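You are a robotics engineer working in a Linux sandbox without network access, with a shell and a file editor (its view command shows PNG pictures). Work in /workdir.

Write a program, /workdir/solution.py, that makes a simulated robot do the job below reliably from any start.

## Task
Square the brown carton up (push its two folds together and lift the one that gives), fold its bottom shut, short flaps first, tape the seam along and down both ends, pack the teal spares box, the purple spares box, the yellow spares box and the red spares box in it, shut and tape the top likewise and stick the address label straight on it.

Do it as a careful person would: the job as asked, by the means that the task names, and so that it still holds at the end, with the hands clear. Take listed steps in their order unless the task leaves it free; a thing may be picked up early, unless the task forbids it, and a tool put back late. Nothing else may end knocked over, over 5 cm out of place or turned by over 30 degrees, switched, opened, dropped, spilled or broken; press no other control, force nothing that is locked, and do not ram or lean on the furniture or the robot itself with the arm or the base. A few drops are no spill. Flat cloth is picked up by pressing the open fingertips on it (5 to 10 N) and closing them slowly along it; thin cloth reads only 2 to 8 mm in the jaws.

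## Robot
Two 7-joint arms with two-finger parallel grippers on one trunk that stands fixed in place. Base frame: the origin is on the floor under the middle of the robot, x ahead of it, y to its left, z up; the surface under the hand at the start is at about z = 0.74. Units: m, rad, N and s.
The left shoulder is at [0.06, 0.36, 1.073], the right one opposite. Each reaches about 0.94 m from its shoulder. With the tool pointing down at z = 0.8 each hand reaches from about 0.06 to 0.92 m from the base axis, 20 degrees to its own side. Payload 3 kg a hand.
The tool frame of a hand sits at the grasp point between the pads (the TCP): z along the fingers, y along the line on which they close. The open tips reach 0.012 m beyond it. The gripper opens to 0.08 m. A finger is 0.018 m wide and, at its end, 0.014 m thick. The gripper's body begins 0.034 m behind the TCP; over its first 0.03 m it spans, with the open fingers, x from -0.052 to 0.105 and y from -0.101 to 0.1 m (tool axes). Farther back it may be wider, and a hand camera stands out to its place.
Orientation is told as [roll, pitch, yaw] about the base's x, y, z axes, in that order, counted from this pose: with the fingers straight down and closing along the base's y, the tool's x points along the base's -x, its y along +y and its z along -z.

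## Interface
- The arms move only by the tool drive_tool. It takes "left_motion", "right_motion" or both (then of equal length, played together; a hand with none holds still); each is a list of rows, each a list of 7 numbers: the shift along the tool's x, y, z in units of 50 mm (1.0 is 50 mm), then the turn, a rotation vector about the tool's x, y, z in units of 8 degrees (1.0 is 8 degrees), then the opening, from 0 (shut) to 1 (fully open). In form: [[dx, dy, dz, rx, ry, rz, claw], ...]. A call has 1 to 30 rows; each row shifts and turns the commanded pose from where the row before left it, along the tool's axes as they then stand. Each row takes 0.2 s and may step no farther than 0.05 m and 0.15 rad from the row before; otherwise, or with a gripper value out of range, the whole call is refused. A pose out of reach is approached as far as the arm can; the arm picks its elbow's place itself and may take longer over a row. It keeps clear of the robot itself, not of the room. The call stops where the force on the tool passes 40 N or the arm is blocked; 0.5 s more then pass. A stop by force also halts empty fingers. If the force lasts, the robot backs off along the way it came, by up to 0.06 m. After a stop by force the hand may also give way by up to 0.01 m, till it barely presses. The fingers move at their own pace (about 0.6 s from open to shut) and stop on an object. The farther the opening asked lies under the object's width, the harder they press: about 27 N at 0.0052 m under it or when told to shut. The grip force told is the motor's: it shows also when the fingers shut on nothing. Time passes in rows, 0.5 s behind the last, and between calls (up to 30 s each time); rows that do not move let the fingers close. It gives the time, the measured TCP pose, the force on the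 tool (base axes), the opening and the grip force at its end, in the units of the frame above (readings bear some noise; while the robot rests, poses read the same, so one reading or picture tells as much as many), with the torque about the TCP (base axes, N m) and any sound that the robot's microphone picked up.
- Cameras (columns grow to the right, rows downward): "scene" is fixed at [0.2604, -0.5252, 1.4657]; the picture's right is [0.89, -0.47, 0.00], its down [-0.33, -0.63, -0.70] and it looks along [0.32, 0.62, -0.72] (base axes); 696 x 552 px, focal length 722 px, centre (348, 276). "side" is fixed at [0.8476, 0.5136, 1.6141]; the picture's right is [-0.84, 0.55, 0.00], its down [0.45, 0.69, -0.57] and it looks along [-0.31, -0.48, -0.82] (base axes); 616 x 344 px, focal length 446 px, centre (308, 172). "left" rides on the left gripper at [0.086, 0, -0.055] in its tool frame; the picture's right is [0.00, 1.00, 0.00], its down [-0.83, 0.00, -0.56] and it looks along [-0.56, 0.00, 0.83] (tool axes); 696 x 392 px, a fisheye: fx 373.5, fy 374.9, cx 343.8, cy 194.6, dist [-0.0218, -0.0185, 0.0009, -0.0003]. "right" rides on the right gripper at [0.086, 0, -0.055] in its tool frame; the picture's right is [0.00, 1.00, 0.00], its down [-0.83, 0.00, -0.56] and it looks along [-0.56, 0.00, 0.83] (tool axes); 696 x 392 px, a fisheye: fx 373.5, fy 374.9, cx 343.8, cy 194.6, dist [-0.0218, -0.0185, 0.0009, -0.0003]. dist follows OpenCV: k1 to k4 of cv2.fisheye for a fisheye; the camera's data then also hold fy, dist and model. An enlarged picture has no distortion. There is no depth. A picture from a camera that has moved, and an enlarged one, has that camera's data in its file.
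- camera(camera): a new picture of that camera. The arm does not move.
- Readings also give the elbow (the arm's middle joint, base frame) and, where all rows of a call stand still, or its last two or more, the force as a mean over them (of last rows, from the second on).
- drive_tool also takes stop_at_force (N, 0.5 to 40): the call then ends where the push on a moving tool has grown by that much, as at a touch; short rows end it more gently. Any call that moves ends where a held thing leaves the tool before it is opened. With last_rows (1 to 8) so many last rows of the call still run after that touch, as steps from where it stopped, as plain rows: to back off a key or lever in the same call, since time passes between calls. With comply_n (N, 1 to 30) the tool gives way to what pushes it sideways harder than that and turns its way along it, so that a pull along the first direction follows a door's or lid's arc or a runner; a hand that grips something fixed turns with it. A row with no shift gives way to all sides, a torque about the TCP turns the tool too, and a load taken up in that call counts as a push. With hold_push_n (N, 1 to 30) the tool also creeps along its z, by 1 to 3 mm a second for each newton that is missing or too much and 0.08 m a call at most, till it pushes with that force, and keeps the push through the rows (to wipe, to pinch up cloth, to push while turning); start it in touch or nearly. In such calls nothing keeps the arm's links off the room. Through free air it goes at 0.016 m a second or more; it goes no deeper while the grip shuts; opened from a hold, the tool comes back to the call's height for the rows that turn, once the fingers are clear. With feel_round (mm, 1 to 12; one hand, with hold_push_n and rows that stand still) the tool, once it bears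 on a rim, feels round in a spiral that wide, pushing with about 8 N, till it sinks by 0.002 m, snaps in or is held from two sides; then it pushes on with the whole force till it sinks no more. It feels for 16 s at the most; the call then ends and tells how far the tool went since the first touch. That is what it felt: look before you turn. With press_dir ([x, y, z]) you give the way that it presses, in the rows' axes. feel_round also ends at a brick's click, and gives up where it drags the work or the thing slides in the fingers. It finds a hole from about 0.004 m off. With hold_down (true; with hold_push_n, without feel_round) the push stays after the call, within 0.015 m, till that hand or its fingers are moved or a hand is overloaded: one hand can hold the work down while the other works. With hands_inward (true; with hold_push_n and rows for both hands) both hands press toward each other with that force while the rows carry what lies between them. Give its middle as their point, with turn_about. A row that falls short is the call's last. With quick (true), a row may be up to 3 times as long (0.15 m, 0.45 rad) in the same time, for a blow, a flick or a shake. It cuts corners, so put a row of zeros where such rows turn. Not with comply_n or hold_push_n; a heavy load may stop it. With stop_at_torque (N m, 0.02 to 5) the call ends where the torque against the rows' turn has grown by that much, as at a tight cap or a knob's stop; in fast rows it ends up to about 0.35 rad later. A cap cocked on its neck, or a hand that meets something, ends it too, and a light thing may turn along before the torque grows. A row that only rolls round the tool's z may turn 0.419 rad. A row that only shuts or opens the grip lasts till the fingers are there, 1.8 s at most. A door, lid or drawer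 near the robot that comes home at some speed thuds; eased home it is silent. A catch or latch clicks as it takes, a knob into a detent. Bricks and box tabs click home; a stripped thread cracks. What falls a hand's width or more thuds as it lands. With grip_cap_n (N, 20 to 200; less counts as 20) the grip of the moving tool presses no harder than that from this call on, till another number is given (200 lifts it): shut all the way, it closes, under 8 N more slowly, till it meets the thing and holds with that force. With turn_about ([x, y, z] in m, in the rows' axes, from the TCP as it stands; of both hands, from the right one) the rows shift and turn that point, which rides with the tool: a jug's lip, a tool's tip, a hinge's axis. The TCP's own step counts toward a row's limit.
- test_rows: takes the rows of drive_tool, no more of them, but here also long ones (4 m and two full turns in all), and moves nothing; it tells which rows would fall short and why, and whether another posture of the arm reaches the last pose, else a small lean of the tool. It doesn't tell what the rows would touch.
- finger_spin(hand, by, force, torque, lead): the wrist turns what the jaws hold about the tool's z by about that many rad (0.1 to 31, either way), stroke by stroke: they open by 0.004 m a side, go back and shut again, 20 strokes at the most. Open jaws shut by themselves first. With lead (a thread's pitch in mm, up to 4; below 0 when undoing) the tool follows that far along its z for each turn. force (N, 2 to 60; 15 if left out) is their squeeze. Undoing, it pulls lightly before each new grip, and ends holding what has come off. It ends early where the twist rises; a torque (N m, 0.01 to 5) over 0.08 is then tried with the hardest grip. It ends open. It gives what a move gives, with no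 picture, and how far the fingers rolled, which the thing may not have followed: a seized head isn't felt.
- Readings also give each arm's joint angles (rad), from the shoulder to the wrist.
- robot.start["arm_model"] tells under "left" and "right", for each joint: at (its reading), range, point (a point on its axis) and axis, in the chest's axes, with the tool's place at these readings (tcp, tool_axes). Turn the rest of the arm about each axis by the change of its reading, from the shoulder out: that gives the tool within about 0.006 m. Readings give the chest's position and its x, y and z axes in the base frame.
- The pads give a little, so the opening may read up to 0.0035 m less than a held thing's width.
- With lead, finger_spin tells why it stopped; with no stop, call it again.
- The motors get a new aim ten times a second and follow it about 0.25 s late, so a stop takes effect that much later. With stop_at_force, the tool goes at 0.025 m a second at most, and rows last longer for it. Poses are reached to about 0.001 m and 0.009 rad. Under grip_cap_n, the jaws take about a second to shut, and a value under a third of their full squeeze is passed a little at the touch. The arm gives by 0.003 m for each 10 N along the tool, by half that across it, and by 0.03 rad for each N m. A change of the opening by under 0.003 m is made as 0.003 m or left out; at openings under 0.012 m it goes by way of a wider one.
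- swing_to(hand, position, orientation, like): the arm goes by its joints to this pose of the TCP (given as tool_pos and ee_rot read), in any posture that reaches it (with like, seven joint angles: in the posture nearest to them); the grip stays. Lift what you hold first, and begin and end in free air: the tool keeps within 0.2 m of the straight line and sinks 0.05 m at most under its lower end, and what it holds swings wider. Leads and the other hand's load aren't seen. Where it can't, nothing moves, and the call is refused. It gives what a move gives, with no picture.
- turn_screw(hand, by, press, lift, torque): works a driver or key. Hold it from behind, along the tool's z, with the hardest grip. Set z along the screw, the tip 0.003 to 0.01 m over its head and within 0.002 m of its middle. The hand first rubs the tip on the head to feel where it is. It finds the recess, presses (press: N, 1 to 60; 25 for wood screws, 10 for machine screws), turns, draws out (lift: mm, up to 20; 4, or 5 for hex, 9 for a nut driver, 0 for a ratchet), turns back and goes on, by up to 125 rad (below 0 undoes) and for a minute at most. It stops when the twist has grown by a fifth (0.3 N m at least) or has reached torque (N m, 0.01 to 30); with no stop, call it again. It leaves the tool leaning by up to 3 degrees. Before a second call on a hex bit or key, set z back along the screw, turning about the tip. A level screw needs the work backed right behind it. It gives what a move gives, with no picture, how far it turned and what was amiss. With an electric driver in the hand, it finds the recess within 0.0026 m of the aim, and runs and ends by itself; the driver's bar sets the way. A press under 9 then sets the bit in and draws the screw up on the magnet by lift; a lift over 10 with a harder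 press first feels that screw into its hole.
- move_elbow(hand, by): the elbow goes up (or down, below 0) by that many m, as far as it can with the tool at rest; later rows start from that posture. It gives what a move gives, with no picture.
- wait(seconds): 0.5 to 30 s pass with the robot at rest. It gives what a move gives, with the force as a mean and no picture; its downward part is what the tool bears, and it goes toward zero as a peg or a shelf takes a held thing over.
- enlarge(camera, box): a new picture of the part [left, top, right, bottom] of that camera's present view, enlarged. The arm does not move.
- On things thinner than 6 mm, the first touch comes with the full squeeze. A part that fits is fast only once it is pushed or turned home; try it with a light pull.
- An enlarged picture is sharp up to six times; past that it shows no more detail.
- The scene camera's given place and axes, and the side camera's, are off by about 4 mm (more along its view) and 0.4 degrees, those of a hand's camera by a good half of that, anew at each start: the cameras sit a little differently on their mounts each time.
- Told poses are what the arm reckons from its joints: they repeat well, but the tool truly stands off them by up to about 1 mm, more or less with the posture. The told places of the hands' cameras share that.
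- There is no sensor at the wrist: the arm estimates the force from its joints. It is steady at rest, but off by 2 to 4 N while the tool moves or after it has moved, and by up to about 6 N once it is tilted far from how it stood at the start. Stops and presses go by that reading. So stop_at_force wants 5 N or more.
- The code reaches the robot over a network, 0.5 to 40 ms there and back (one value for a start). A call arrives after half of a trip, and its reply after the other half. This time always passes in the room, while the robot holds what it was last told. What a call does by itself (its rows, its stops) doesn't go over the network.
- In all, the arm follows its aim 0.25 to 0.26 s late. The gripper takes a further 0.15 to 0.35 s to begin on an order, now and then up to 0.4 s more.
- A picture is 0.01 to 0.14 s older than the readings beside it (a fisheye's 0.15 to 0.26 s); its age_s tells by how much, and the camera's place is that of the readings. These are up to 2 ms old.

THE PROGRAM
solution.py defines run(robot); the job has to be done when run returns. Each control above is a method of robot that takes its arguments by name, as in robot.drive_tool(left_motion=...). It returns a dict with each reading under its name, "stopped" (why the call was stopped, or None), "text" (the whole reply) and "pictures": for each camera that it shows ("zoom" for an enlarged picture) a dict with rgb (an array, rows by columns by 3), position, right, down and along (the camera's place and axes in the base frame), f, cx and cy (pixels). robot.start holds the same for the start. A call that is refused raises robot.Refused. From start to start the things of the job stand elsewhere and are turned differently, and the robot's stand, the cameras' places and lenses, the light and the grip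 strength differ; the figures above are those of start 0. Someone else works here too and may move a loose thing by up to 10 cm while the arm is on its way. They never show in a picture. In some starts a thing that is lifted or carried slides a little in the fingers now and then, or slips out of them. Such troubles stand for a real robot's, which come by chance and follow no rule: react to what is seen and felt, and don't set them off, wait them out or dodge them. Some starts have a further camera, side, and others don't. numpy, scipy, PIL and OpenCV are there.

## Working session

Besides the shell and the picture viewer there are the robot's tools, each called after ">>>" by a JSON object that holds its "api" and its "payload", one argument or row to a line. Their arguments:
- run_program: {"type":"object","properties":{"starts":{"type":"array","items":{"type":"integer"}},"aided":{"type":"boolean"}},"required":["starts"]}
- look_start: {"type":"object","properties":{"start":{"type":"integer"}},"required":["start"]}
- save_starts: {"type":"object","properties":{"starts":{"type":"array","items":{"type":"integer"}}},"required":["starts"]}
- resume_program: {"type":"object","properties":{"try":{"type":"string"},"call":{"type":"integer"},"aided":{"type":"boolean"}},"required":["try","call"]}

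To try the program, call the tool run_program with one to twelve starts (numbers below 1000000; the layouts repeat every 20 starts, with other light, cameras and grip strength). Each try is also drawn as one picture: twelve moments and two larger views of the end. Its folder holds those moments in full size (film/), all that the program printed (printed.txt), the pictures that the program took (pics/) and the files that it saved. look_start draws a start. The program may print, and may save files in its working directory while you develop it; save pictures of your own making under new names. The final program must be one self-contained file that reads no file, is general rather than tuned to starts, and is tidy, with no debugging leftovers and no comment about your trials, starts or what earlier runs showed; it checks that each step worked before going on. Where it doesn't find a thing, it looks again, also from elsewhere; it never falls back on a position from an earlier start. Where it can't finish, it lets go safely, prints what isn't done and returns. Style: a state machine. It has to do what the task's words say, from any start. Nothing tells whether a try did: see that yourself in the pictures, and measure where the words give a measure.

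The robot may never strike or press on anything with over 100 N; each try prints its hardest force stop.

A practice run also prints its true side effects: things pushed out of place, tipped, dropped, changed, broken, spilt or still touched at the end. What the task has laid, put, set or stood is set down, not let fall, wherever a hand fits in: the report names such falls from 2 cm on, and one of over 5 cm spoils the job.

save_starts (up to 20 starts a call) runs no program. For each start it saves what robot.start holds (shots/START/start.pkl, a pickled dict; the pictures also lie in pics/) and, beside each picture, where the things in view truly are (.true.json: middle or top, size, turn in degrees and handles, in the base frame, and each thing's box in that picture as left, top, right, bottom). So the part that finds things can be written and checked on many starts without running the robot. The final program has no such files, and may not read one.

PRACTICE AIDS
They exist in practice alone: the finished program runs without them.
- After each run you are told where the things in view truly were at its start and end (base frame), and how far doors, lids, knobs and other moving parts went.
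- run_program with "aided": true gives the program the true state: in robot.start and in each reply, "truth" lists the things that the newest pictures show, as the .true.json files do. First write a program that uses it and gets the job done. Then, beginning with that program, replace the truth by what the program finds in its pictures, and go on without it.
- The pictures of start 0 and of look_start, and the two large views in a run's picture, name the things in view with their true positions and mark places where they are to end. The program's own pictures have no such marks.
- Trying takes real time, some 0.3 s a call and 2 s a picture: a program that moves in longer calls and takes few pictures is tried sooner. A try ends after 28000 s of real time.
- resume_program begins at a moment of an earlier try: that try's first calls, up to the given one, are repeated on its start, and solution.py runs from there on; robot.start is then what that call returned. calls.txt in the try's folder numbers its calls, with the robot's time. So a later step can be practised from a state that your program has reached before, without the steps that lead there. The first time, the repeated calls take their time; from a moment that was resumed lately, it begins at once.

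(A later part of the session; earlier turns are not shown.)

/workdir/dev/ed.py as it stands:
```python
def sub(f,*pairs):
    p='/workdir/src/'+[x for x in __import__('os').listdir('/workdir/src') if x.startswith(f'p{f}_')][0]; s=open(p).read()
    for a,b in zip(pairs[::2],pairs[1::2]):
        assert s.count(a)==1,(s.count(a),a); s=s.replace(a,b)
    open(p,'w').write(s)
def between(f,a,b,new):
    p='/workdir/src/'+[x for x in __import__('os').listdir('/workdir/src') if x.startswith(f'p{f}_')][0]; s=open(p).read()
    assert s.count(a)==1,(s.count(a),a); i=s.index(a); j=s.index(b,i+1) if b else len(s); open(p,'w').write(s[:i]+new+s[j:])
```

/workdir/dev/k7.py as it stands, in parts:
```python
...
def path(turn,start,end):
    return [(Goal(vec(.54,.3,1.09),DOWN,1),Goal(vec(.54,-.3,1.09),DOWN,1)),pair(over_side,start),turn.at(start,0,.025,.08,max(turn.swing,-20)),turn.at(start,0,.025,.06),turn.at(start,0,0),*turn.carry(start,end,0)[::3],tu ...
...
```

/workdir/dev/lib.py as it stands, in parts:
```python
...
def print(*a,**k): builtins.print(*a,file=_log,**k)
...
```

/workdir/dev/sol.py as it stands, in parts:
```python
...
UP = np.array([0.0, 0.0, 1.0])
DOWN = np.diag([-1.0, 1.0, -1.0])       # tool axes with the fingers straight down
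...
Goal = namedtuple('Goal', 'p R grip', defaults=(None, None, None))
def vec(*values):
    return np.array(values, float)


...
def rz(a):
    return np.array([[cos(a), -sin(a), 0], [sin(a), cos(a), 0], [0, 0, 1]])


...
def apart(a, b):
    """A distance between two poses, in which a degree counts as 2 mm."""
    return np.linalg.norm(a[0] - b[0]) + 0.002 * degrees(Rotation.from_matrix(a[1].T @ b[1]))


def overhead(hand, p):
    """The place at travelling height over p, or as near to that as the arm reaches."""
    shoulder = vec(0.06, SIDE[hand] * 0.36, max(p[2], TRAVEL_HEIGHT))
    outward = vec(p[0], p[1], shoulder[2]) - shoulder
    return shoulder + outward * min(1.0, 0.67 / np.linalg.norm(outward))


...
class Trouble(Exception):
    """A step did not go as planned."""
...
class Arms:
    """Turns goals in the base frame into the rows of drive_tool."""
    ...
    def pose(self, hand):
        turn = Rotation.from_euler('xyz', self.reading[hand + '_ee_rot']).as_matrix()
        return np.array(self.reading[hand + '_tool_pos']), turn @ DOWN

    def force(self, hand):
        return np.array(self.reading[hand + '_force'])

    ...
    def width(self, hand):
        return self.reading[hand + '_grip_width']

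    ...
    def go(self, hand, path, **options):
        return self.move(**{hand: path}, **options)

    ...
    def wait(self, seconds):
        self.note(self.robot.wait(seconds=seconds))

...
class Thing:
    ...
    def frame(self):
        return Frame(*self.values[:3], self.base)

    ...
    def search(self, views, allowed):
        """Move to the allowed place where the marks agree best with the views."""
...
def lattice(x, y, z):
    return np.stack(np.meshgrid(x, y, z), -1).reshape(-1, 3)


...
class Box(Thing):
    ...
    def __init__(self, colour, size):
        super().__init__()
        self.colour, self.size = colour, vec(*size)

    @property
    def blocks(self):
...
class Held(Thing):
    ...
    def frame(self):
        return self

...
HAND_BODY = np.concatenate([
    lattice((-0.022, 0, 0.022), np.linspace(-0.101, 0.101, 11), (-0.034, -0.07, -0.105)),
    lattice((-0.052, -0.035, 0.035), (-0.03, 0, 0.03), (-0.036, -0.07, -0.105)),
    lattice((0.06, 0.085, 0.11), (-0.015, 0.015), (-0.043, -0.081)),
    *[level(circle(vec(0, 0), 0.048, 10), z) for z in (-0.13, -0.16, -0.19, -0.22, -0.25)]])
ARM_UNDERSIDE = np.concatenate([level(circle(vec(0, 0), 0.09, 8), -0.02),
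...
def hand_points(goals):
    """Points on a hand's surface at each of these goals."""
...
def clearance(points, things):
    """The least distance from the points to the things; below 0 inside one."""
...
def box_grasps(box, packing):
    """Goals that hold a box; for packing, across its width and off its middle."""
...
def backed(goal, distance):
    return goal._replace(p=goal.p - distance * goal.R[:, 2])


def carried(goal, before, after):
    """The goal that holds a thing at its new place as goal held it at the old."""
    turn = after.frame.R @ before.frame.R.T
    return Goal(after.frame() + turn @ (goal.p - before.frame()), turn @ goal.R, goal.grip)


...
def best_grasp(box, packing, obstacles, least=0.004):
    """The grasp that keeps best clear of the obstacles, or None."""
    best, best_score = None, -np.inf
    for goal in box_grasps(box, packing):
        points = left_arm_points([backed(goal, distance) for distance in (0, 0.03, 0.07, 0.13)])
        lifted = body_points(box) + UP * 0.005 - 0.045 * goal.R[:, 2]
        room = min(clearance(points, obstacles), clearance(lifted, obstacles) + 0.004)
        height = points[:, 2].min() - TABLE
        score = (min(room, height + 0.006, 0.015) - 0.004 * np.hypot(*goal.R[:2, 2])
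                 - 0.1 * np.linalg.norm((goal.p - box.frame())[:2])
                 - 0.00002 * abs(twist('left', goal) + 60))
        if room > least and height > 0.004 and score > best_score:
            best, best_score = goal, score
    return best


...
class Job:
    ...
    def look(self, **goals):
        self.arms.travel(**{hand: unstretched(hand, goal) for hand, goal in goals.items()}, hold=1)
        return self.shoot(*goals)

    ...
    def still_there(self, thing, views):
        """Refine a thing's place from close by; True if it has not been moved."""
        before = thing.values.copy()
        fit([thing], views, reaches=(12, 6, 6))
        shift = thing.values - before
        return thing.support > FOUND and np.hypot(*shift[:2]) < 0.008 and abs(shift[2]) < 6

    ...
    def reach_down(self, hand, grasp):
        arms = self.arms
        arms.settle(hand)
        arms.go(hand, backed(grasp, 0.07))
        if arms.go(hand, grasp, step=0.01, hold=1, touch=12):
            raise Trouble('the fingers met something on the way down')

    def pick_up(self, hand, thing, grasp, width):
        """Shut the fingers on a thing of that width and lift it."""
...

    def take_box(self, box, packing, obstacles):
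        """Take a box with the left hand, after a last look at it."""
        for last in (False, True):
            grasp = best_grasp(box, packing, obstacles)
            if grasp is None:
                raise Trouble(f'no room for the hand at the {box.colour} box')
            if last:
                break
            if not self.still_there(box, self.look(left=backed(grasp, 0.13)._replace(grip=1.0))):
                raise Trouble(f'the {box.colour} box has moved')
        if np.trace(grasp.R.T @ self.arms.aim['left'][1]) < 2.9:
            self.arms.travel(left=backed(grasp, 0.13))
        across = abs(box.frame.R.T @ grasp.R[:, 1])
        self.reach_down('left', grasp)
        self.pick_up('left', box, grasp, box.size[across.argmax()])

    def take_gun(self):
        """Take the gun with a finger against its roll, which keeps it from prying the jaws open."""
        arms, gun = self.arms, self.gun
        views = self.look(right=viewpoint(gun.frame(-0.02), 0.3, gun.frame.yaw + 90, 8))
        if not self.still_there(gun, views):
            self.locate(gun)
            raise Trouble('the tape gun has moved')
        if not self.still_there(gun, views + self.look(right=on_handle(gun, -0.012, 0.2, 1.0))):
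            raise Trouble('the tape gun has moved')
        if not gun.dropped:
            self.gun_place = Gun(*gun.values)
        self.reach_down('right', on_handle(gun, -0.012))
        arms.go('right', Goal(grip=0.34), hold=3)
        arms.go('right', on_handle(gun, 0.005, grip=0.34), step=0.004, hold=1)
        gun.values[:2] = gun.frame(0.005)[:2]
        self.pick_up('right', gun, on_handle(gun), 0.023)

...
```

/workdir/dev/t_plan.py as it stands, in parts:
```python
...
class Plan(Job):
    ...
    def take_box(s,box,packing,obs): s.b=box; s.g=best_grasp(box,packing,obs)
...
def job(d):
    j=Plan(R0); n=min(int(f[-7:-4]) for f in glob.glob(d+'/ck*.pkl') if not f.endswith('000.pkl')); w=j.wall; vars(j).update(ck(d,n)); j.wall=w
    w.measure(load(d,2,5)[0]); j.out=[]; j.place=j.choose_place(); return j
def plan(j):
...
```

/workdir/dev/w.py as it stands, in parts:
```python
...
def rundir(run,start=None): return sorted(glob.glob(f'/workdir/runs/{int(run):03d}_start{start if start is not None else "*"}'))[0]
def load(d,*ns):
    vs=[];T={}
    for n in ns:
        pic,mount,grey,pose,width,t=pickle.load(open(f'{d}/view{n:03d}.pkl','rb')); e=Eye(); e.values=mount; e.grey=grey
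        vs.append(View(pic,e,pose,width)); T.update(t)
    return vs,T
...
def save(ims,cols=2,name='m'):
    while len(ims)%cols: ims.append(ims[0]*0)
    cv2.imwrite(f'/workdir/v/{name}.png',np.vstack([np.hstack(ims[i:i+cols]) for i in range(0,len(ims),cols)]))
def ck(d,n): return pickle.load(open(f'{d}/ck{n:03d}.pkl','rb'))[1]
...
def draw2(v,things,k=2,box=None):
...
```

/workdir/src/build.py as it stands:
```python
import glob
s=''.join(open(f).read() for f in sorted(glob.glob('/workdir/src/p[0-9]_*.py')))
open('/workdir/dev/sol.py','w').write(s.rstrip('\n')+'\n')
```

```bash
cd /workdir; dev/B 12 9 | grep -v 'set_in.*stopped' | cut -c1-150 | head -120; head -24 runs/093_start36/log.txt | cut -c1-180
```

```text
== runs/093_start21 393
[38|64s] clear
     51 SLID yellow [0.0 0.0 0.0 0.0 0.0] s0.00 true[1.0 0.0 0.0] tilt0
[351|751s] pack
[380|801s] pack
[544|1168s] finish
      LABEL Label[0.524 -0.051] [28.2] s1.00
END done 7 {('clear', 0, 4): 3, ('lay_down', 1, 4): 3} 1175s
== runs/093_start22 404
[344|750s] pack
[373|799s] pack
[538|1169s] finish
      LABEL Label[0.523 -0.053] [29.1] s1.00
END done 7 {('clear', 0, 4): 3, ('lay_down', 1, 4): 3} 1212s
== runs/093_start23 375
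[16|26s] clear
    33 put_down:1447 drive_tool  stopped in row 6 (left hand): the force on the tool changed by as much as was asked; the commanded p 
[126|317s] tape
     145 SLID Gun [3.5 -1.5 1.1 0.3 -0.0] s0.59 true[0.0 1.0 1.0] tilt91
[326|708s] pack
[355|757s] pack
[519|1123s] finish
== runs/093_start25 373
[320|698s] pack
[349|746s] pack
[514|1117s] finish
      LABEL Label[0.52 -0.051] [29.8] s1.00
END done 7 {('lay_down', 1, 4): 3} 1124s
== runs/093_start28 444
[121|194s] square
      TWIST right -94 -170 ['run:1284', 'f:102', 'square:1602']
[402|842s] pack
[431|892s] pack
[596|1264s] finish
      LABEL Label[0.524 -0.05] [28.9] s1.00
END done 7 {('clear', 0, 4): 6, ('lay_down', 1, 4): 3} 1308s
== runs/093_start29 280
[264|597s] pack
    278 look:1322 drive_tool  stopped in row 17 (left hand): the arm was blocked (forearm on something outside); the commanded pos 
!! pack: stopped in row 17 (left hand): the arm was blocked (forearm on something outside); the commanded pose is now the measured one
[283|628s] pack
    297 look:1322 drive_tool  stopped in row 17 (left hand): the arm was blocked (forearm on something outside); the commanded pos 
!! pack: stopped in row 17 (left hand): the arm was blocked (forearm on something outside); the commanded pose is now the measured one
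[302|659s] pack
    316 look:1322 drive_tool  stopped in row 17 (left hand): the arm was blocked (forearm on something outside); the commanded pos 
!! pack: stopped in row 17 (left hand): the arm was blocked (forearm on something outside); the commanded pose is now the measured one
== runs/093_start33 370
[317|696s] pack
[346|744s] pack
[511|1115s] finish
      LABEL Label[0.523 -0.061] [29.0] s1.00
END done 7 {('lay_down', 1, 4): 3} 1122s
== runs/093_start34 408
[351|753s] pack
[380|803s] pack
[545|1173s] finish
      LABEL Label[0.518 -0.053] [28.1] s1.00
END done 7 {('clear', 0, 4): 3, ('lay_down', 1, 4): 3} 1218s
== runs/093_start35 426
[64|108s] clear
     77 SLID purple [-0.5 1.0 -0.4 1.0 0.1] s0.58 true[1.0 -0.0 0.0] tilt0
[377|802s] pack
[406|852s] pack
[570|1226s] finish
      LABEL Label[0.518 -0.055] [29.2] s1.00
END done 7 {('clear', 0, 4): 4, ('lay_down', 1, 4): 3} 1270s
== runs/093_start36 198
[42|70s] clear
    56 put_down:1440 drive_tool ['thud'] stopped in row 8 (left hand): the held thing left the tool; the commanded pose is now the measured o 
!! clear: stopped in row 8 (left hand): the held thing left the tool; the commanded pose is now the measured one
[60|97s] clear
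     66 MISS purple[0.0 0.0] [0.0] s0.49
    70 reach_down:1403 drive_tool  stopped in row 8 (left hand): the force on the tool changed by as much as was asked; the commanded p 
!! clear: the fingers met something on the way down
[75|118s] clear
    85 reach_down:1403 drive_tool  stopped in row 8 (left hand): the force on the tool changed by as much as was asked; the commanded p 
== runs/093_start37 393
[297|660s] pack
    314 reach_down:1403 drive_tool  stopped in row 7 (left hand): the force on the tool changed by as much as was asked; the commanded p 
!! pack: the fingers met something on the way down
[349|754s] pack
[378|806s] pack
[545|1184s] finish
      LABEL Label[0.52 -0.055] [29.5] s1.00
== runs/093_start39 367
[308|689s] pack
[337|740s] pack
[504|1120s] finish
      LABEL Label[0.518 -0.053] [28.5] s1.00
END done 7 {('lay_down', 1, 4): 3} 1127s
[0|0s] survey
     6 find teal[0.407 0.218] [-57.0] s0.73 err[-1.5 -3.1 0.0]
     6 find purple[0.704 0.181] [21.2] s0.69 err[-0.5 -4.2 -0.8]
     place [0.535 -0.09] [1.6 -1.7 1.1 -0.3 0.3 -0.0] [2.8 -0.7 8.0 -0.3 -0.4 0.2] Leaflet[0.82 0.029] [3.4] s0.97
[16|25s] clear
     24 near Gun[0.611 -0.361] [18.5] s0.97 err[-1.4 2.1 0.5]
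     26 near Gun[0.611 -0.361] [18.5] s0.92 err[-1.3 2.4 0.5]
     32 held Gun [0.0 2.0 2.1 1.0 0.9] s0.94 true[0.0 0.0 0.0] tilt0
     35 held Gun [0.1 2.4 3.0 1.7 -0.2] s0.93 true[1.0 -2.0 1.0] tilt66
[42|70s] clear
     50 near purple[0.704 0.185] [21.8] s0.99 err[-0.1 0.1 -0.2]
     54 held purple [-2.9 -0.5 2.5 0.2 0.8] s1.00 true[-1.0 -0.0 1.0] tilt0
    56 put_down:1440 drive_tool ['thud'] stopped in row 8 (left hand): the held thing left the tool; the commanded pose is now the measured o 
!! clear: stopped in row 8 (left hand): the held thing left the tool; the commanded pose is now the measured one
[60|97s] clear
     66 MISS purple[0.0 0.0] [0.0] s0.49
     68 near red[0.543 0.265] [-59.2] s1.00 err[0.2 -0.5 -0.2]
    70 reach_down:1403 drive_tool  stopped in row 8 (left hand): the force on the tool changed by as much as was asked; the commanded p 
!! clear: the fingers met something on the way down
[75|118s] clear
     83 near red[0.543 0.266] [-59.3] s1.00 err[-0.1 -0.2 -0.3]
    85 reach_down:1403 drive_tool  stopped in row 8 (left hand): the force on the tool changed by as much as was asked; the commanded p 
!! clear: the fingers met something on the way down
[90|139s] clear
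```

```bash
cd /workdir; awk '$1>=49 && $1<=72' runs/093_start36/trace.txt | cut -c1-230; echo; awk '$1>=308 && $1<=316' runs/093_start37/trace.txt | cut -c1-230;  grep -A12 '^\[297' runs/093_start37/log.txt | cut -c1-150; echo; awk '$1>=276 && $1<=282' runs/093_start29/trace.txt | cut -c1-230; cd dev; python3 - <<'E'
from w import *
d=rundir(93,36); print(sorted(glob.glob(d+'/view0[56]*')))
vs,T=load(d,54,62,65,68); j=ck(d,75)
save([draw2(v,j['boxes'],1) for v in vs])
E
```

```text
49 80s take_box:1462>look:1322 L[0.718 0.142 0.896] F[1.8 -0.6 -1.2] T[0.12 0.08 0.19] w0.0801 g0.0 q[0.3 0.8 0.1 1.3 -0.3 1.3 -0.7] el[0.32 0.26 1.24]  
51 80s take_box:1467>reach_down:1402 L[0.714 0.163 0.842] F[1.2 -0.3 -0.8] T[0.09 0.15 0.18] w0.0801 g0.1 q[0.3 0.8 0.1 1.4 -0.3 1.2 -0.7] el[0.33 0.27 1.23]  
52 84s take_box:1467>reach_down:1403 L[0.705 0.186 0.776] F[0.1 -0.4 0.0] T[0.17 -0.12 0.09] w0.0801 g0.0 q[0.3 0.9 0.0 1.5 -0.3 1.1 -0.7] el[0.34 0.27 1.2]  
53 86s take_box:1468>pick_up:1409 L[0.705 0.185 0.776] F[0.5 0.1 -0.9] T[0.03 -0.02 0.14] w0.0683 g28.4 q[0.3 0.9 0.0 1.4 -0.3 1.1 -0.7] el[0.34 0.27 1.2]  
55 88s take_box:1468>pick_up:1415 L[0.712 0.166 0.832] F[0.5 0.8 -1.1] T[-0.02 -0.11 0.23] w0.0683 g28.8 q[0.3 0.8 0.1 1.4 -0.3 1.2 -0.7] el[0.33 0.27 1.22]  
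56 90s make_room:1545>put_down:1440 L[0.699 0.161 1.071] F[0.3 0.1 -1.9] T[0.11 -0.07 0.18] w0.0201 g0.1 q[0.2 0.5 0.1 1.4 -0.2 1.4 -0.9] el[0.27 0.3 1.32] ['thud'] stopped in row 8 (left hand): the held thing left the tool; the c
57 92s let_go:1298>wait:235 L[0.699 0.161 1.071] F[0.3 0.5 -1.2] T[-0.1 -0.17 0.19] w0.0 g21.9 q[0.2 0.5 0.1 1.4 -0.2 1.4 -0.9] el[0.27 0.3 1.32] R[0.564 -0.26 1.202] F[-0.7 -0.1 2.0] T[-0.03 0.09 -0.01] w0.0799 g0.1 q[-0.1 -0.0 0
58 93s let_go:1305 L[0.701 0.157 1.096] F[0.3 0.9 -2.0] T[-0.08 -0.17 0.0] w0.0 g22.9 q[0.3 0.5 0.1 1.3 -0.2 1.5 -0.9] el[0.27 0.3 1.32] R[0.569 -0.26 1.226] F[-1.2 -0.3 1.0] T[0.13 -0.01 0.13] w0.0799 g0.1 q[-0.1 -0.0 0.3 1.7 0.0
59 95s let_go:1309>rest:258 L[0.54 0.3 1.089] F[1.5 0.4 -0.5] T[-0.03 -0.09 0.02] w0.0 g22.7 q[0.1 -0.2 -0.0 2.3 -0.0 1.1 0.1] el[0.08 0.36 1.4]  
60 97s let_go:1309>rest:258 R[0.54 -0.3 1.09] F[1.0 -0.2 2.5] T[0.04 0.15 0.22] w0.0799 g0.0 q[-0.1 -0.2 0.2 2.2 0.1 1.1 0.1] el[0.07 -0.34 1.4]  
61 99s overview:1328>look:1322 L[0.523 0.259 1.183] F[-0.1 0.7 -0.3] T[0.18 -0.23 0.14] w0.0801 g0.0 q[0.2 0.0 -0.0 1.7 0.1 1.9 0.2] el[0.16 0.34 1.38] R[0.522 -0.26 1.182] F[1.0 -0.7 1.6] T[-0.12 0.15 0.21] w0.0799 g0.1 q[-0.1 0.
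64 102s overview:1328>look:1322 L[0.563 0.26 1.202] F[1.0 0.1 -1.0] T[0.07 0.23 -0.05] w0.0801 g0.0 q[0.2 -0.0 -0.0 1.8 0.0 1.6 0.2] el[0.13 0.35 1.39] R[0.562 -0.26 1.201] F[-2.0 0.5 1.0] T[0.04 0.0 0.15] w0.0799 g0.0 q[-0.1 -0.1
67 106s take_box:1462>look:1322 L[0.535 0.262 0.889] F[1.1 0.7 0.0] T[0.02 0.05 0.04] w0.0801 g0.1 q[0.2 0.1 0.0 2.4 0.0 0.6 0.7] el[0.18 0.34 1.38]  
69 107s take_box:1467>reach_down:1402 L[0.538 0.262 0.828] F[-0.5 0.7 -0.9] T[-0.01 -0.02 -0.09] w0.0801 g0.1 q[0.2 0.3 0.0 2.4 -0.0 0.4 0.8] el[0.22 0.33 1.35]  
70 110s take_box:1467>reach_down:1403 L[0.539 0.262 0.769] F[-0.7 0.5 1.1] T[0.17 -0.2 0.0] w0.0801 g0.0 q[0.2 0.5 -0.0 2.4 -0.0 0.3 0.8] el[0.27 0.32 1.32]  stopped in row 8 (left hand): the force on the tool changed by as much a
71 112s let_go:1298>wait:235 L[0.539 0.262 0.769] F[0.2 0.0 0.2] T[0.16 -0.14 -0.05] w0.0801 g0.1 q[0.2 0.5 -0.0 2.4 -0.0 0.3 0.8] el[0.27 0.32 1.32] R[0.562 -0.26 1.201] F[1.1 -1.1 2.5] T[0.12 0.18 0.14] w0.0799 g0.1 q[-0.1 -0.1 
72 113s let_go:1305 L[0.538 0.262 0.792] F[0.9 0.9 -2.9] T[-0.06 -0.01 -0.1] w0.0801 g0.1 q[0.2 0.4 -0.0 2.4 -0.0 0.3 0.8] el[0.25 0.32 1.33] R[0.566 -0.26 1.225] F[-0.8 0.3 1.0] T[0.01 -0.02 0.1] w0.0799 g0.0 q[-0.1 -0.0 0.2 1.7 

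310 680s pack:1841>rest:258 R[0.54 -0.3 1.09] F[1.0 -1.9 1.2] T[0.06 0.18 0.06] w0.0799 g0.0 q[-0.1 -0.2 0.2 2.2 0.0 1.1 0.1] el[0.08 -0.35 1.4]  
311 684s take_box:1462>look:1322 L[0.622 0.313 0.909] F[0.3 -0.5 0.9] T[0.08 0.31 -0.03] w0.0799 g0.1 q[0.2 0.3 -0.1 2.1 -0.1 0.8 -0.9] el[0.23 0.34 1.35]  
313 685s take_box:1467>reach_down:1402 L[0.618 0.316 0.849] F[-0.6 -0.3 1.7] T[0.02 -0.16 0.16] w0.064 g0.1 q[0.2 0.4 -0.1 2.1 -0.1 0.7 -0.9] el[0.26 0.33 1.33]  
314 689s take_box:1467>reach_down:1403 L[0.615 0.322 0.795] F[-0.7 -0.5 4.5] T[0.11 0.0 -0.07] w0.064 g0.1 q[0.2 0.5 -0.1 2.1 -0.1 0.5 -0.9] el[0.29 0.33 1.31]  stopped in row 7 (left hand): the force on the tool changed by as muc
315 691s let_go:1298>wait:235 L[0.615 0.322 0.795] F[1.1 -1.1 2.3] T[0.16 0.1 -0.12] w0.064 g0.1 q[0.2 0.5 -0.1 2.1 -0.1 0.6 -0.9] el[0.29 0.33 1.31] R[0.54 -0.3 1.09] F[-0.3 -2.1 0.0] T[0.07 0.33 -0.04] w0.0799 g0.1 q[-0.1 -0.2 0
316 692s let_go:1305 L[0.616 0.32 0.818] F[0.5 -0.6 -0.2] T[0.0 0.17 -0.19] w0.064 g0.0 q[0.2 0.5 -0.1 2.1 -0.1 0.6 -0.9] el[0.27 0.33 1.32] R[0.54 -0.299 1.115] F[1.3 -1.1 -0.2] T[-0.09 0.3 -0.03] w0.0799 g0.0 q[-0.1 -0.2 0.2 2.2
[297|660s] pack
     300 find Carton/Ss[0.534 -0.092] [27.0 -1.0 0.0 -0.0 -16.0 -16.0] s0.99 err[0.3 -1.1] z0.792 yaw 27.0 bt=-15 ft=-15 bw=92 lw=88 rw=88 lb=95 rb=91
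      area teal 1617
      area purple 0
      area yellow 16
      area red 0
     312 near purple[0.624 0.307] [-60.0] s1.00 err[-0.5 -1.0 -0.0]
    314 reach_down:1403 drive_tool  stopped in row 7 (left hand): the force on the tool changed by as much as was asked; the commanded p 
!! pack: the fingers met something on the way down
[319|697s] pack
     322 find Carton/Ss[0.534 -0.091] [28.0 -0.0 -0.0 -0.0 -17.0 -17.0] s0.98 err[0.5 -1.0] z0.792 yaw 27.0 bt=-15 ft=-15 bw=92 lw=88 rw=88 lb=95 rb=9
      area purple 0
      area yellow 13

277 616s pack:1841>rest:258 R[0.54 -0.3 1.09] F[-0.4 0.2 -0.5] T[0.19 0.06 0.08] w0.0799 g0.0 q[-0.1 -0.2 0.2 2.2 0.0 1.1 0.1] el[0.08 -0.34 1.4]  
278 620s take_box:1462>look:1322 L[0.401 0.327 1.097] F[-1.0 0.6 0.6] T[-0.01 -0.02 -0.19] w0.0799 g0.0 q[0.4 -0.7 -0.2 2.6 -0.2 1.2 -1.3] el[-0.06 0.43 1.37]  stopped in row 17 (left hand): the arm was blocked (forearm on somethi
279 622s let_go:1298>wait:235 L[0.401 0.327 1.097] F[-1.2 0.2 0.4] T[0.01 -0.04 -0.19] w0.0799 g0.1 q[0.4 -0.7 -0.2 2.6 -0.2 1.2 -1.3] el[-0.06 0.43 1.37] R[0.54 -0.301 1.09] F[-1.3 0.2 0.4] T[-0.04 0.03 0.02] w0.0799 g0.1 q[-0.1 
280 623s let_go:1304 L[0.414 0.321 1.106] F[-2.5 0.5 -0.6] T[0.05 -0.21 -0.24] w0.0799 g0.1 q[0.4 -0.6 -0.2 2.6 -0.2 1.2 -1.2] el[-0.05 0.42 1.38]  
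281 624s let_go:1305 L[0.414 0.32 1.132] F[-0.4 -0.2 -0.8] T[0.1 0.08 -0.2] w0.0799 g0.2 q[0.4 -0.7 -0.2 2.5 -0.2 1.3 -1.2] el[-0.05 0.42 1.37] R[0.54 -0.3 1.115] F[-0.7 -1.1 0.1] T[0.19 0.02 0.05] w0.0799 g0.0 q[-0.1 -0.2 0.2 2.2
282 627s let_go:1309>rest:258 L[0.54 0.3 1.09] F[-2.4 -0.9 0.1] T[0.06 -0.17 -0.29] w0.0799 g0.0 q[0.2 -0.2 -0.0 2.2 -0.0 1.1 0.1] el[0.08 0.36 1.4]  
['/workdir/runs/093_start36/view050.pkl', '/workdir/runs/093_start36/view054.pkl', '/workdir/runs/093_start36/view062.pkl', '/workdir/runs/093_start36/view063.pkl', '/workdir/runs/093_start36/view065.pkl', '/workdir/runs/093_start36/view066.pkl', '/workdir/runs/093_start36/view068.pkl']
```

View /workdir/v/m.png

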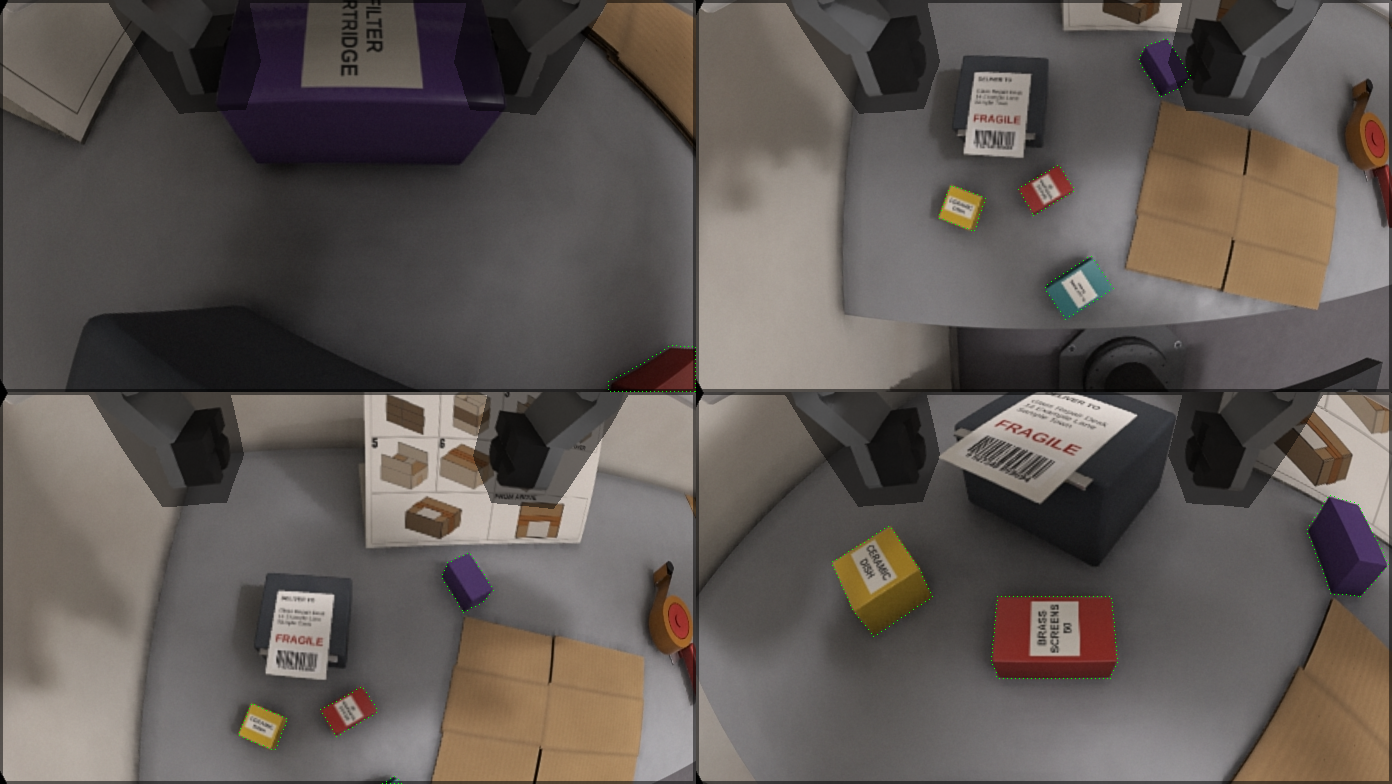

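```bash
cd /workdir; python3 - <<'E'
import re,glob
for d in sorted(glob.glob('runs/09[13]_*')):
    best=[]
    for l in open(d+'/trace.txt'):
        m=re.search(r' L(\[.*?\]).*?q(\[.*?\]) el\[(\S+) (\S+) (\S+)\]',l)
        if m: best.append((float(m[4]),m[3],l.split()[2],m[1],m[2]))
    print(d[-11:],*max(best))
E
grep -B1 -A8 '^\[319' runs/093_start37/log.txt | grep near; cat > solution.py <<'E'
import sys; sys.path.insert(0,'/workdir/dev')
from sol import *
def run(robot):
    a=Arms(robot); a.grip['left']=0.0
    a.wait(5); print('waited',a.width('left'))
    p=a.aim['left'][0].copy()
    for step in (0.01,0.02,0.04,0.04):
        try:
            a.go('left',Goal(p+0.24*UP),step=step,hold=1); print('up',step,a.width('left'),a.reading['time'])
            a.go('left',Goal(p),step=step,hold=1); print('down',step,a.width('left'))
        except Trouble as e: print(e,a.pose('left')[0],a.reading['time']); break
E
```

```text
091_start20 0.42 0.2 rest:247 [0.499 -0.033 1.069] [-1.0 0.4 1.7 2.3 -0.5 0.4 -0.0]
091_start24 0.42 0.2 rest:247 [0.496 -0.034 1.072] [-1.0 0.4 1.7 2.3 -0.6 0.4 -0.0]
091_start25 0.37 0.04 let_go:1223>rest:247 [0.433 0.034 1.071] [0.7 -0.3 0.1 2.6 2.5 0.3 0.1]
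091_start26 0.42 0.2 rest:247 [0.505 -0.028 1.069] [-1.0 0.4 1.7 2.3 -0.5 0.4 -0.0]
091_start27 0.41 0.2 rest:247 [0.503 -0.033 1.069] [-1.0 0.4 1.7 2.3 -0.5 0.3 -0.0]
091_start28 0.38 -0.02 rest:247 [0.439 0.299 1.07] [0.2 -0.5 -0.0 2.6 -0.0 1.1 0.2]
091_start29 0.37 0.08 rest:249 [0.54 0.3 1.09] [0.2 -0.2 -0.1 2.2 -0.0 1.1 0.1]
091_start30 0.42 0.2 rest:247 [0.5 -0.032 1.07] [-1.0 0.4 1.7 2.3 -0.6 0.3 0.0]
091_start31 0.42 0.2 rest:247 [0.5 -0.03 1.071] [-1.0 0.5 1.7 2.3 -0.6 0.4 0.0]
091_start32 0.42 0.2 rest:247 [0.498 -0.034 1.071] [-1.0 0.5 1.7 2.3 -0.6 0.4 0.0]
091_start34 0.36 0.14 rest:247 [0.598 0.32 1.071] [0.2 -0.0 -0.1 2.1 -0.0 1.1 0.1]
091_start38 0.42 0.2 rest:247 [0.497 -0.031 1.071] [-1.0 0.5 1.7 2.3 -0.6 0.4 0.0]
093_start21 0.42 0.2 rest:256 [0.502 -0.034 1.07] [-1.0 0.5 1.7 2.3 -0.5 0.4 -0.0]
093_start22 0.42 0.2 rest:256 [0.499 -0.033 1.07] [-1.0 0.4 1.7 2.3 -0.6 0.4 0.0]
093_start23 0.42 0.2 rest:256 [0.494 -0.039 1.072] [-1.0 0.4 1.7 2.3 -0.6 0.3 0.1]
093_start25 0.42 0.2 rest:256 [0.5 -0.032 1.07] [-1.0 0.4 1.7 2.3 -0.6 0.4 0.0]
093_start28 0.45 0.28 stick_label:1886 [0.66 0.428 0.826] [-0.5 0.6 0.5 2.2 0.8 -0.1 -2.7]
093_start29 0.43 -0.06 take_box:1462>look:1322 [0.402 0.327 1.098] [0.4 -0.7 -0.2 2.6 -0.2 1.2 -1.3]
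093_start33 0.41 0.2 rest:256 [0.501 -0.043 1.071] [-0.9 0.4 1.6 2.3 -0.5 0.3 -0.0]
093_start34 0.42 0.2 rest:256 [0.498 -0.034 1.07] [-1.0 0.4 1.7 2.3 -0.6 0.4 0.0]
093_start35 0.42 0.2 rest:256 [0.502 -0.032 1.072] [-1.0 0.4 1.7 2.3 -0.5 0.4 -0.0]
093_start36 0.36 0.09 let_go:1309>rest:256 [0.539 0.263 1.069] [0.2 -0.2 -0.0 2.3 -0.0 1.0 0.8]
093_start37 0.42 0.2 rest:256 [0.498 -0.034 1.072] [-1.0 0.4 1.7 2.3 -0.6 0.4 0.0]
093_start39 0.42 0.2 rest:256 [0.497 -0.034 1.069] [-1.0 0.5 1.7 2.3 -0.6 0.4 -0.0]
     334 near purple[0.665 0.356] [-61.5] s1.00 err[-0.9 -0.9 0.5]
     343 near Carton/Ss[0.534 -0.09] [27.0 -1.0 -1.0 0.0 -17.0 -15.0] s0.92 err[0.4 0.6] z0.792 yaw 27.0 ft=-15 bt=-15 bw=92 rw=88 lw=88 fb=90 lb=95
```

>>> {"api": "resume_program", "payload": {
  "try": "093_start36",
  "call": 55
}}

```text
start 36: the program ran to its end; ended at 98 s after 2 calls; force stops 0; side effects: none; picture: runs/094_start36/film.png
truly, at the start (base frame, m): brown carton middle [0.532, 0.017, 0.742], turned -105.0 degrees; teal spares box middle [0.409, 0.221, 0.76], turned 33.0 degrees; brown carton inside top [0.489, 0.028, 0.823], turned -105.0 degrees; purple spares box middle [0.704, 0.185, 0.761], turned 112.0 degrees; yellow spares box middle [0.517, 0.383, 0.756], turned -110.0 degrees; red spares box middle [0.543, 0.266, 0.752], turned 31.0 degrees; address label middle [0.635, 0.328, 0.815], turned -94.0 degrees; brown carton back top flap middle [0.58, -0.161, 0.751], turned to 0.0 degrees (shut 90.0, open 0.0); brown carton back wall middle [0.491, -0.138, 0.751], turned to 178.0 degrees (shut 90.0, open 0.0); brown carton right top flap middle [0.568, -0.189, 0.745], turned to -0.0 degrees (shut 90.0, open 0.0); brown carton front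 top flap middle [0.62, -0.006, 0.742], turned to 0.0 degrees (shut 90.0, open 0.0); brown carton right wall middle [0.484, -0.167, 0.745], turned to 2.0 degrees (shut 90.0, open 0.0); brown carton left top flap middle [0.624, 0.024, 0.748], turned to 0.0 degrees (shut 90.0, open 0.0); brown carton left wall middle [0.539, 0.046, 0.748], turned to 2.0 degrees (shut 90.0, open 0.0); label feeder middle [0.661, 0.326, 0.777], turned -94.0 degrees; brown carton back bottom flap middle [0.403, -0.115, 0.751], turned to 0.0 degrees (shut 90.0, open 0.0)
truly, at the end (base frame, m): brown carton middle [0.532, 0.017, 0.742], turned -105.0 degrees; teal spares box middle [0.409, 0.221, 0.76], turned 33.0 degrees; brown carton inside top [0.489, 0.028, 0.823], turned -105.0 degrees; purple spares box middle [0.713, 0.168, 0.761], turned 108.0 degrees; yellow spares box middle [0.517, 0.383, 0.756], turned -110.0 degrees; red spares box middle [0.543, 0.266, 0.752], turned 31.0 degrees; address label middle [0.635, 0.328, 0.815], turned -94.0 degrees; label feeder middle [0.661, 0.326, 0.777], turned -94.0 degrees; carton leaflet middle [0.913, 0.035, 0.873], turned -86.0 degrees; brown carton left top flap middle [0.624, 0.024, 0.748], turned to 0.0 degrees (shut 90.0, open 0.0); brown carton front top flap middle [0.62, -0.006, 0.742], turned to 0.0 degrees (shut 90.0, open 0.0); brown carton left wall middle [0.539, 0.046, 0.748], turned to 2.0 degrees (shut 90.0, open 0.0); brown carton left bottom flap middle [0.455, 0.068, 0.748], turned to 0.0 degrees (shut 90.0, open 0.0); brown carton front bottom flap middle [0.443, 0.04, 0.742], turned to 0.0 degrees (shut 90.0, open 0.0)
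truly, parts that move: brown carton back top flap turns from 90 (shut) to 0 (open) degrees: 0 at the start, 0 to 0 on the way, 0 at the end; brown carton back wall turns from 90 (shut) to 0 (open) degrees: 178 at the start, 178 to 178 on the way, 178 at the end; brown carton right top flap turns from 90 (shut) to 0 (open) degrees: -0 at the start, -0 to -0 on the way, -0 at the end; brown carton front top flap turns from 90 (shut) to 0 (open) degrees: 0 at the start, 0 to 0 on the way, 0 at the end; brown carton right wall turns from 90 (shut) to 0 (open) degrees: 2 at the start, 2 to 2 on the way, 2 at the end; brown carton left top flap turns from 90 (shut) to 0 (open) degrees: 0 at the start, 0 to 0 on the way, 0 at the end; brown carton left wall turns from 90 (shut) to 0 (open) degrees: 2 at the start, 2 to 2 on the way, 2 at the end; brown carton back bottom flap turns from 90 (shut) to 0 (open) degrees: 0 at the start, 0 to 0 on the way, 0 at the end
waited 0.0683
stopped in row 23 (left hand): the held thing left the tool; the commanded pose is now the measured one [0.7119 0.1657 1.0539] 97.9
```

```bash
cd /workdir; cat > solution.py <<'E'
import sys; sys.path.insert(0,'/workdir/dev')
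from sol import *
def run(robot):
    a=Arms(robot); a.grip['left']=0.0
    p,R=a.aim['left']
    for d in np.arange(0.01,0.12,0.01):
        try:
            a.go('left',Goal(p-d*R[:,2]),step=0.005,hold=1); r=robot.camera(camera='left'); t=[x for x in r['truth'] if x['name'].startswith('teal')]
            print(round(d,2),a.width('left'),a.force('left'),t and (np.round((t[0]['centre']-a.pose('left')[0])*1e3),t[0].get('tilt')))
        except Trouble as e: print(e,a.pose('left')[0],a.reading['time']); break
E
```

```text
(no output)
```

>>> {"api": "resume_program", "payload": {
  "try": "092_start28",
  "call": 67,
  "aided": true
}}

```text
start 28: the program ran to its end; ended at 114 s after 7 calls; force stops 0; side effects: none; picture: runs/095_start28/film.png
truly, at the start (base frame, m): teal spares box middle [0.579, 0.383, 0.76], turned -154.0 degrees; brown carton inside top [0.572, 0.166, 0.823], turned -99.0 degrees; purple spares box middle [0.432, 0.288, 0.761], turned 72.0 degrees; yellow spares box middle [0.478, 0.367, 0.756], turned 162.0 degrees; red spares box middle [0.516, 0.542, 0.752], turned -123.0 degrees; address label middle [0.698, 0.419, 0.815], turned -102.0 degrees; brown carton back top flap middle [0.681, -0.013, 0.751], turned to 0.0 degrees (shut 90.0, open 0.0); brown carton back wall middle [0.591, 0.001, 0.751], turned to 178.0 degrees (shut 90.0, open 0.0); brown carton right top flap middle [0.672, -0.042, 0.745], turned to -0.0 degrees (shut 90.0, open 0.0); brown carton right wall middle [0.586, -0.028, 0.745], turned to 2.0 degrees (shut 90.0, open 0.0); brown carton front top flap middle [0.706, 0.145, 0.742], turned to 0.0 degrees (shut 90.0, open 0.0); brown carton back bottom flap middle [0.501, 0.016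, 0.751], turned to 0.0 degrees (shut 90.0, open 0.0); carton leaflet middle [0.892, 0.074, 0.873], turned -100.0 degrees; brown carton left top flap middle [0.707, 0.175, 0.748], turned to 0.0 degrees (shut 90.0, open 0.0); brown carton left wall middle [0.621, 0.189, 0.748], turned to 2.0 degrees (shut 90.0, open 0.0); brown carton right bottom flap middle [0.5, -0.014, 0.745], turned to -0.0 degrees (shut 90.0, open 0.0)
truly, at the end (base frame, m): brown carton middle [0.616, 0.159, 0.742], turned -99.0 degrees; teal spares box middle [0.546, 0.451, 0.76], turned -160.0 degrees; brown carton inside top [0.572, 0.166, 0.823], turned -99.0 degrees; purple spares box middle [0.432, 0.288, 0.761], turned 72.0 degrees; yellow spares box middle [0.478, 0.367, 0.756], turned 162.0 degrees; red spares box middle [0.516, 0.542, 0.752], turned -123.0 degrees; address label middle [0.698, 0.419, 0.815], turned -102.0 degrees; label feeder middle [0.724, 0.414, 0.777], turned -102.0 degrees; brown carton left bottom flap middle [0.535, 0.203, 0.748], turned to 0.0 degrees (shut 90.0, open 0.0); brown carton left wall middle [0.621, 0.189, 0.748], turned to 2.0 degrees (shut 90.0, open 0.0); brown carton front bottom flap middle [0.526, 0.174, 0.742], turned to 0.0 degrees (shut 90.0, open 0.0); brown carton left top flap middle [0.707, 0.175, 0.748], turned to 0.0 degrees (shut 90.0, open 0.0); brown carton front top flap middle [0.706, 0.145, 0.742], turned to 0.0 degrees (shut 90.0, open 0.0); red tape gun middle [0.575, -0.376, 0.769], turned 19.0 degrees; brown carton back bottom flap middle [0.501, 0.016, 0.751], turned to 0.0 degrees (shut 90.0, open 0.0)
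truly, parts that move: brown carton back top flap turns from 90 (shut) to 0 (open) degrees: 0 at the start, 0 to 0 on the way, 0 at the end; brown carton back wall turns from 90 (shut) to 0 (open) degrees: 178 at the start, 178 to 178 on the way, 178 at the end; brown carton right top flap turns from 90 (shut) to 0 (open) degrees: -0 at the start, -0 to -0 on the way, -0 at the end; brown carton right wall turns from 90 (shut) to 0 (open) degrees: 2 at the start, 2 to 2 on the way, 2 at the end; brown carton front top flap turns from 90 (shut) to 0 (open) degrees: 0 at the start, 0 to 0 on the way, 0 at the end; brown carton back bottom flap turns from 90 (shut) to 0 (open) degrees: 0 at the start, 0 to 0 on the way, 0 at the end; brown carton left top flap turns from 90 (shut) to 0 (open) degrees: 0 at the start, 0 to 0 on the way, 0 at the end; brown carton left wall turns from 90 (shut) to 0 (open) degrees: 2 at the start, 2 to 2 on the way, 2 at the end
0.01 0.0482 [-0.3  0.2  0.6] (array([  9., -17., -13.]), 0)
0.02 0.0482 [-1.4 -1.4 -1.9] (array([  9., -17., -13.]), 0)
0.03 0.0482 [-0.2  0.7  1.2] (array([  9., -17., -13.]), 0)
stopped in row 3 (left hand): the held thing left the tool; the commanded pose is now the measured one [0.5415 0.4579 0.8111] 113.5
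```

```bash
cd /workdir/dev;  export OMP_NUM_THREADS=1; cat > t_c.py <<'E'
from w import *
d=rundir(93,36); j=ck(d,75); red=j['boxes'][3]; red.barred=[]
g=Goal(vec(.539,.262,.769),rz(31)@DOWN,1.0)
print(clearance(hand_points([g]),[j['label']]), clearance(hand_points([g._replace(p=vec(.539,.262,.758))]),[j['label']]))
E
python3 t_c.py; python3 - <<'E'
from ed import *
sub(4,'''    lattice((-0.022, 0, 0.022), np.linspace(-0.101, 0.101, 11), (-0.034, -0.07, -0.105)),
    lattice((-0.052, -0.035, 0.035), (-0.03, 0, 0.03), (-0.036, -0.07, -0.105)),
    lattice((0.06, 0.085, 0.11), (-0.015, 0.015), (-0.043, -0.081)),
''','''    lattice((-0.022, 0, 0.022), np.linspace(-0.101, 0.101, 21), [-0.034]),
    lattice((-0.022, 0, 0.022), np.linspace(-0.101, 0.101, 11), (-0.07, -0.105)),
    lattice((-0.052, -0.038, 0.035), np.linspace(-0.03, 0.03, 7), (-0.036, -0.07, -0.105)),
    lattice(np.linspace(0.05, 0.11, 6), (-0.015, 0, 0.015), (-0.043, -0.081)),
''','''    for goal in box_grasps(box, packing):
        points =''','''    for goal in box_grasps(box, packing):
        if any(apart(goal, failed) < 0.015 for failed in box.failed_grasps):
            continue
        points =''')
sub(3,'''        self.colour, self.size = colour, vec(*size)
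''','''        self.colour, self.size = colour, vec(*size)
        self.failed_grasps = []
''')
sub(1,'''    """The place at travelling height over p, or as near to that as the arm reaches."""''',
'''    """The place at travelling height over p, or near it where the arm is not folded or stretched."""''',
'''    return shoulder + outward * min(1.0, 0.67 / np.linalg.norm(outward))
''','''    distance = np.linalg.norm(outward)
    return shoulder + outward * np.clip(distance, 0.43, 0.67) / distance
''')
between(5,'    def take_box(self','    def take_gun(self','''    def take_box(self, box, packing, obstacles):
        """Take a box with the left hand, after a last look at it."""
        grasp = best_grasp(box, packing, obstacles)
        if grasp is None:
            raise Trouble(f'no room for the hand at the {box.colour} box')
        before = copy.deepcopy(box)
        box.failed_grasps.append(grasp)
        if not self.still_there(box, self.look(left=backed(grasp, 0.13)._replace(grip=1.0))):
            raise Trouble(f'the {box.colour} box has moved')
        grasp = carried(grasp, before, box)
        self.reach_down('left', grasp)
        self.pick_up('left', box, grasp, box.size[abs(box.frame.R.T @ grasp.R[:, 1]).argmax()])
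        box.failed_grasps = []

''')
E
python3 ../src/build.py; python3 t_c.py; sed -i 's/    w.measure(load(d,2,5)\[0\]); j.out=\[\]/    [setattr(b,"failed_grasps",[]) for b in j.boxes]; w.measure(load(d,2,5)[0]); j.out=[]/; s#^DIRS=.*#DIRS=sorted({int(d.split("start")[1])%20:d for d in sorted(glob.glob("/workdir/runs/09[13]_*")+glob.glob("/workdir/runs/088_*"))}.values())#' t_plan.py; python3 t_plan.py
```

```text
0.004830596330951863 0.004830596330951863
-0.002202193825315453 -0.002202193825315453
start20 [ 0.535 -0.09 ] gun0.10 r(0.72,0.14) | 1s
start24 [ 0.535 -0.09 ] p(0.51,0.35) t(0.45,0.26) r(0.57,0.26) flat(0.51,-0.07,-4) | 1s
start26 [ 0.535 -0.09 ] | 0s
start27 [ 0.535 -0.09 ] | 0s
start30 [ 0.535 -0.09 ] flat(0.54,-0.11,-4) | 0s
start31 [ 0.535 -0.09 ] | 0s
start32 [ 0.535 -0.09 ] DRAGr | 3s
start38 [ 0.535 -0.09 ] gun0.06 t(0.48,0.32) r(0.57,0.14) | 1s
start21 [ 0.535 -0.09 ] p(0.57,0.20) y(0.60,0.29) | 5s
start22 [ 0.535 -0.09 ] gun0.04 p(0.60,0.26) flat(0.62,-0.14,12) | 1s
start23 [ 0.535 -0.09 ] r(0.54,0.17) | 1s
start25 [ 0.535 -0.09 ] flat(0.52,-0.03,12) | 0s
start28 [ 0.535 -0.09 ] gun0.06 p(0.45,0.47) y(0.45,0.35) DRAGt flat(0.57,0.08,-4) | 5s
start29 [ 0.485 -0.15 ] flat(0.45,-0.15,-0) | 0s
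start33 [ 0.535 -0.09 ] flat(0.55,-0.09,-4) | 0s
start34 [ 0.535 -0.09 ] gun0.06 y(0.60,0.14) | 0s
start35 [ 0.535 -0.09 ] gun0.08 t(0.48,0.17) p(0.51,0.35) | 1s
start36 [ 0.535 -0.09 ] gun0.03 p(0.72,0.14) DRAGr flat(0.51,-0.06,-4) | 2s
start37 [ 0.535 -0.09 ] r(0.63,0.20) | 0s
start39 [ 0.535 -0.09 ] | 0s
```

```bash
cd /workdir; for d in runs/093_*; do echo $d $(grep -o "\['[a-z, ']*snap[a-z, ']*'\]" $d/trace.txt | tr '\n' ' '); done; python3 dev/ends.py 93 21 22 23 25 28 33 34 35 37 39
```

```text
runs/093_start21 ['snap'] ['snap']
runs/093_start22 ['snap'] ['snap']
runs/093_start23 ['snap'] ['snap']
runs/093_start25 ['snap'] ['snap']
runs/093_start28 ['snap'] ['snap']
runs/093_start29 ['snap']
runs/093_start33 ['snap'] ['snap']
runs/093_start34 ['snap'] ['snap']
runs/093_start35 ['snap'] ['snap']
runs/093_start36
runs/093_start37 ['snap'] ['snap']
runs/093_start39 ['snap'] ['snap']
```

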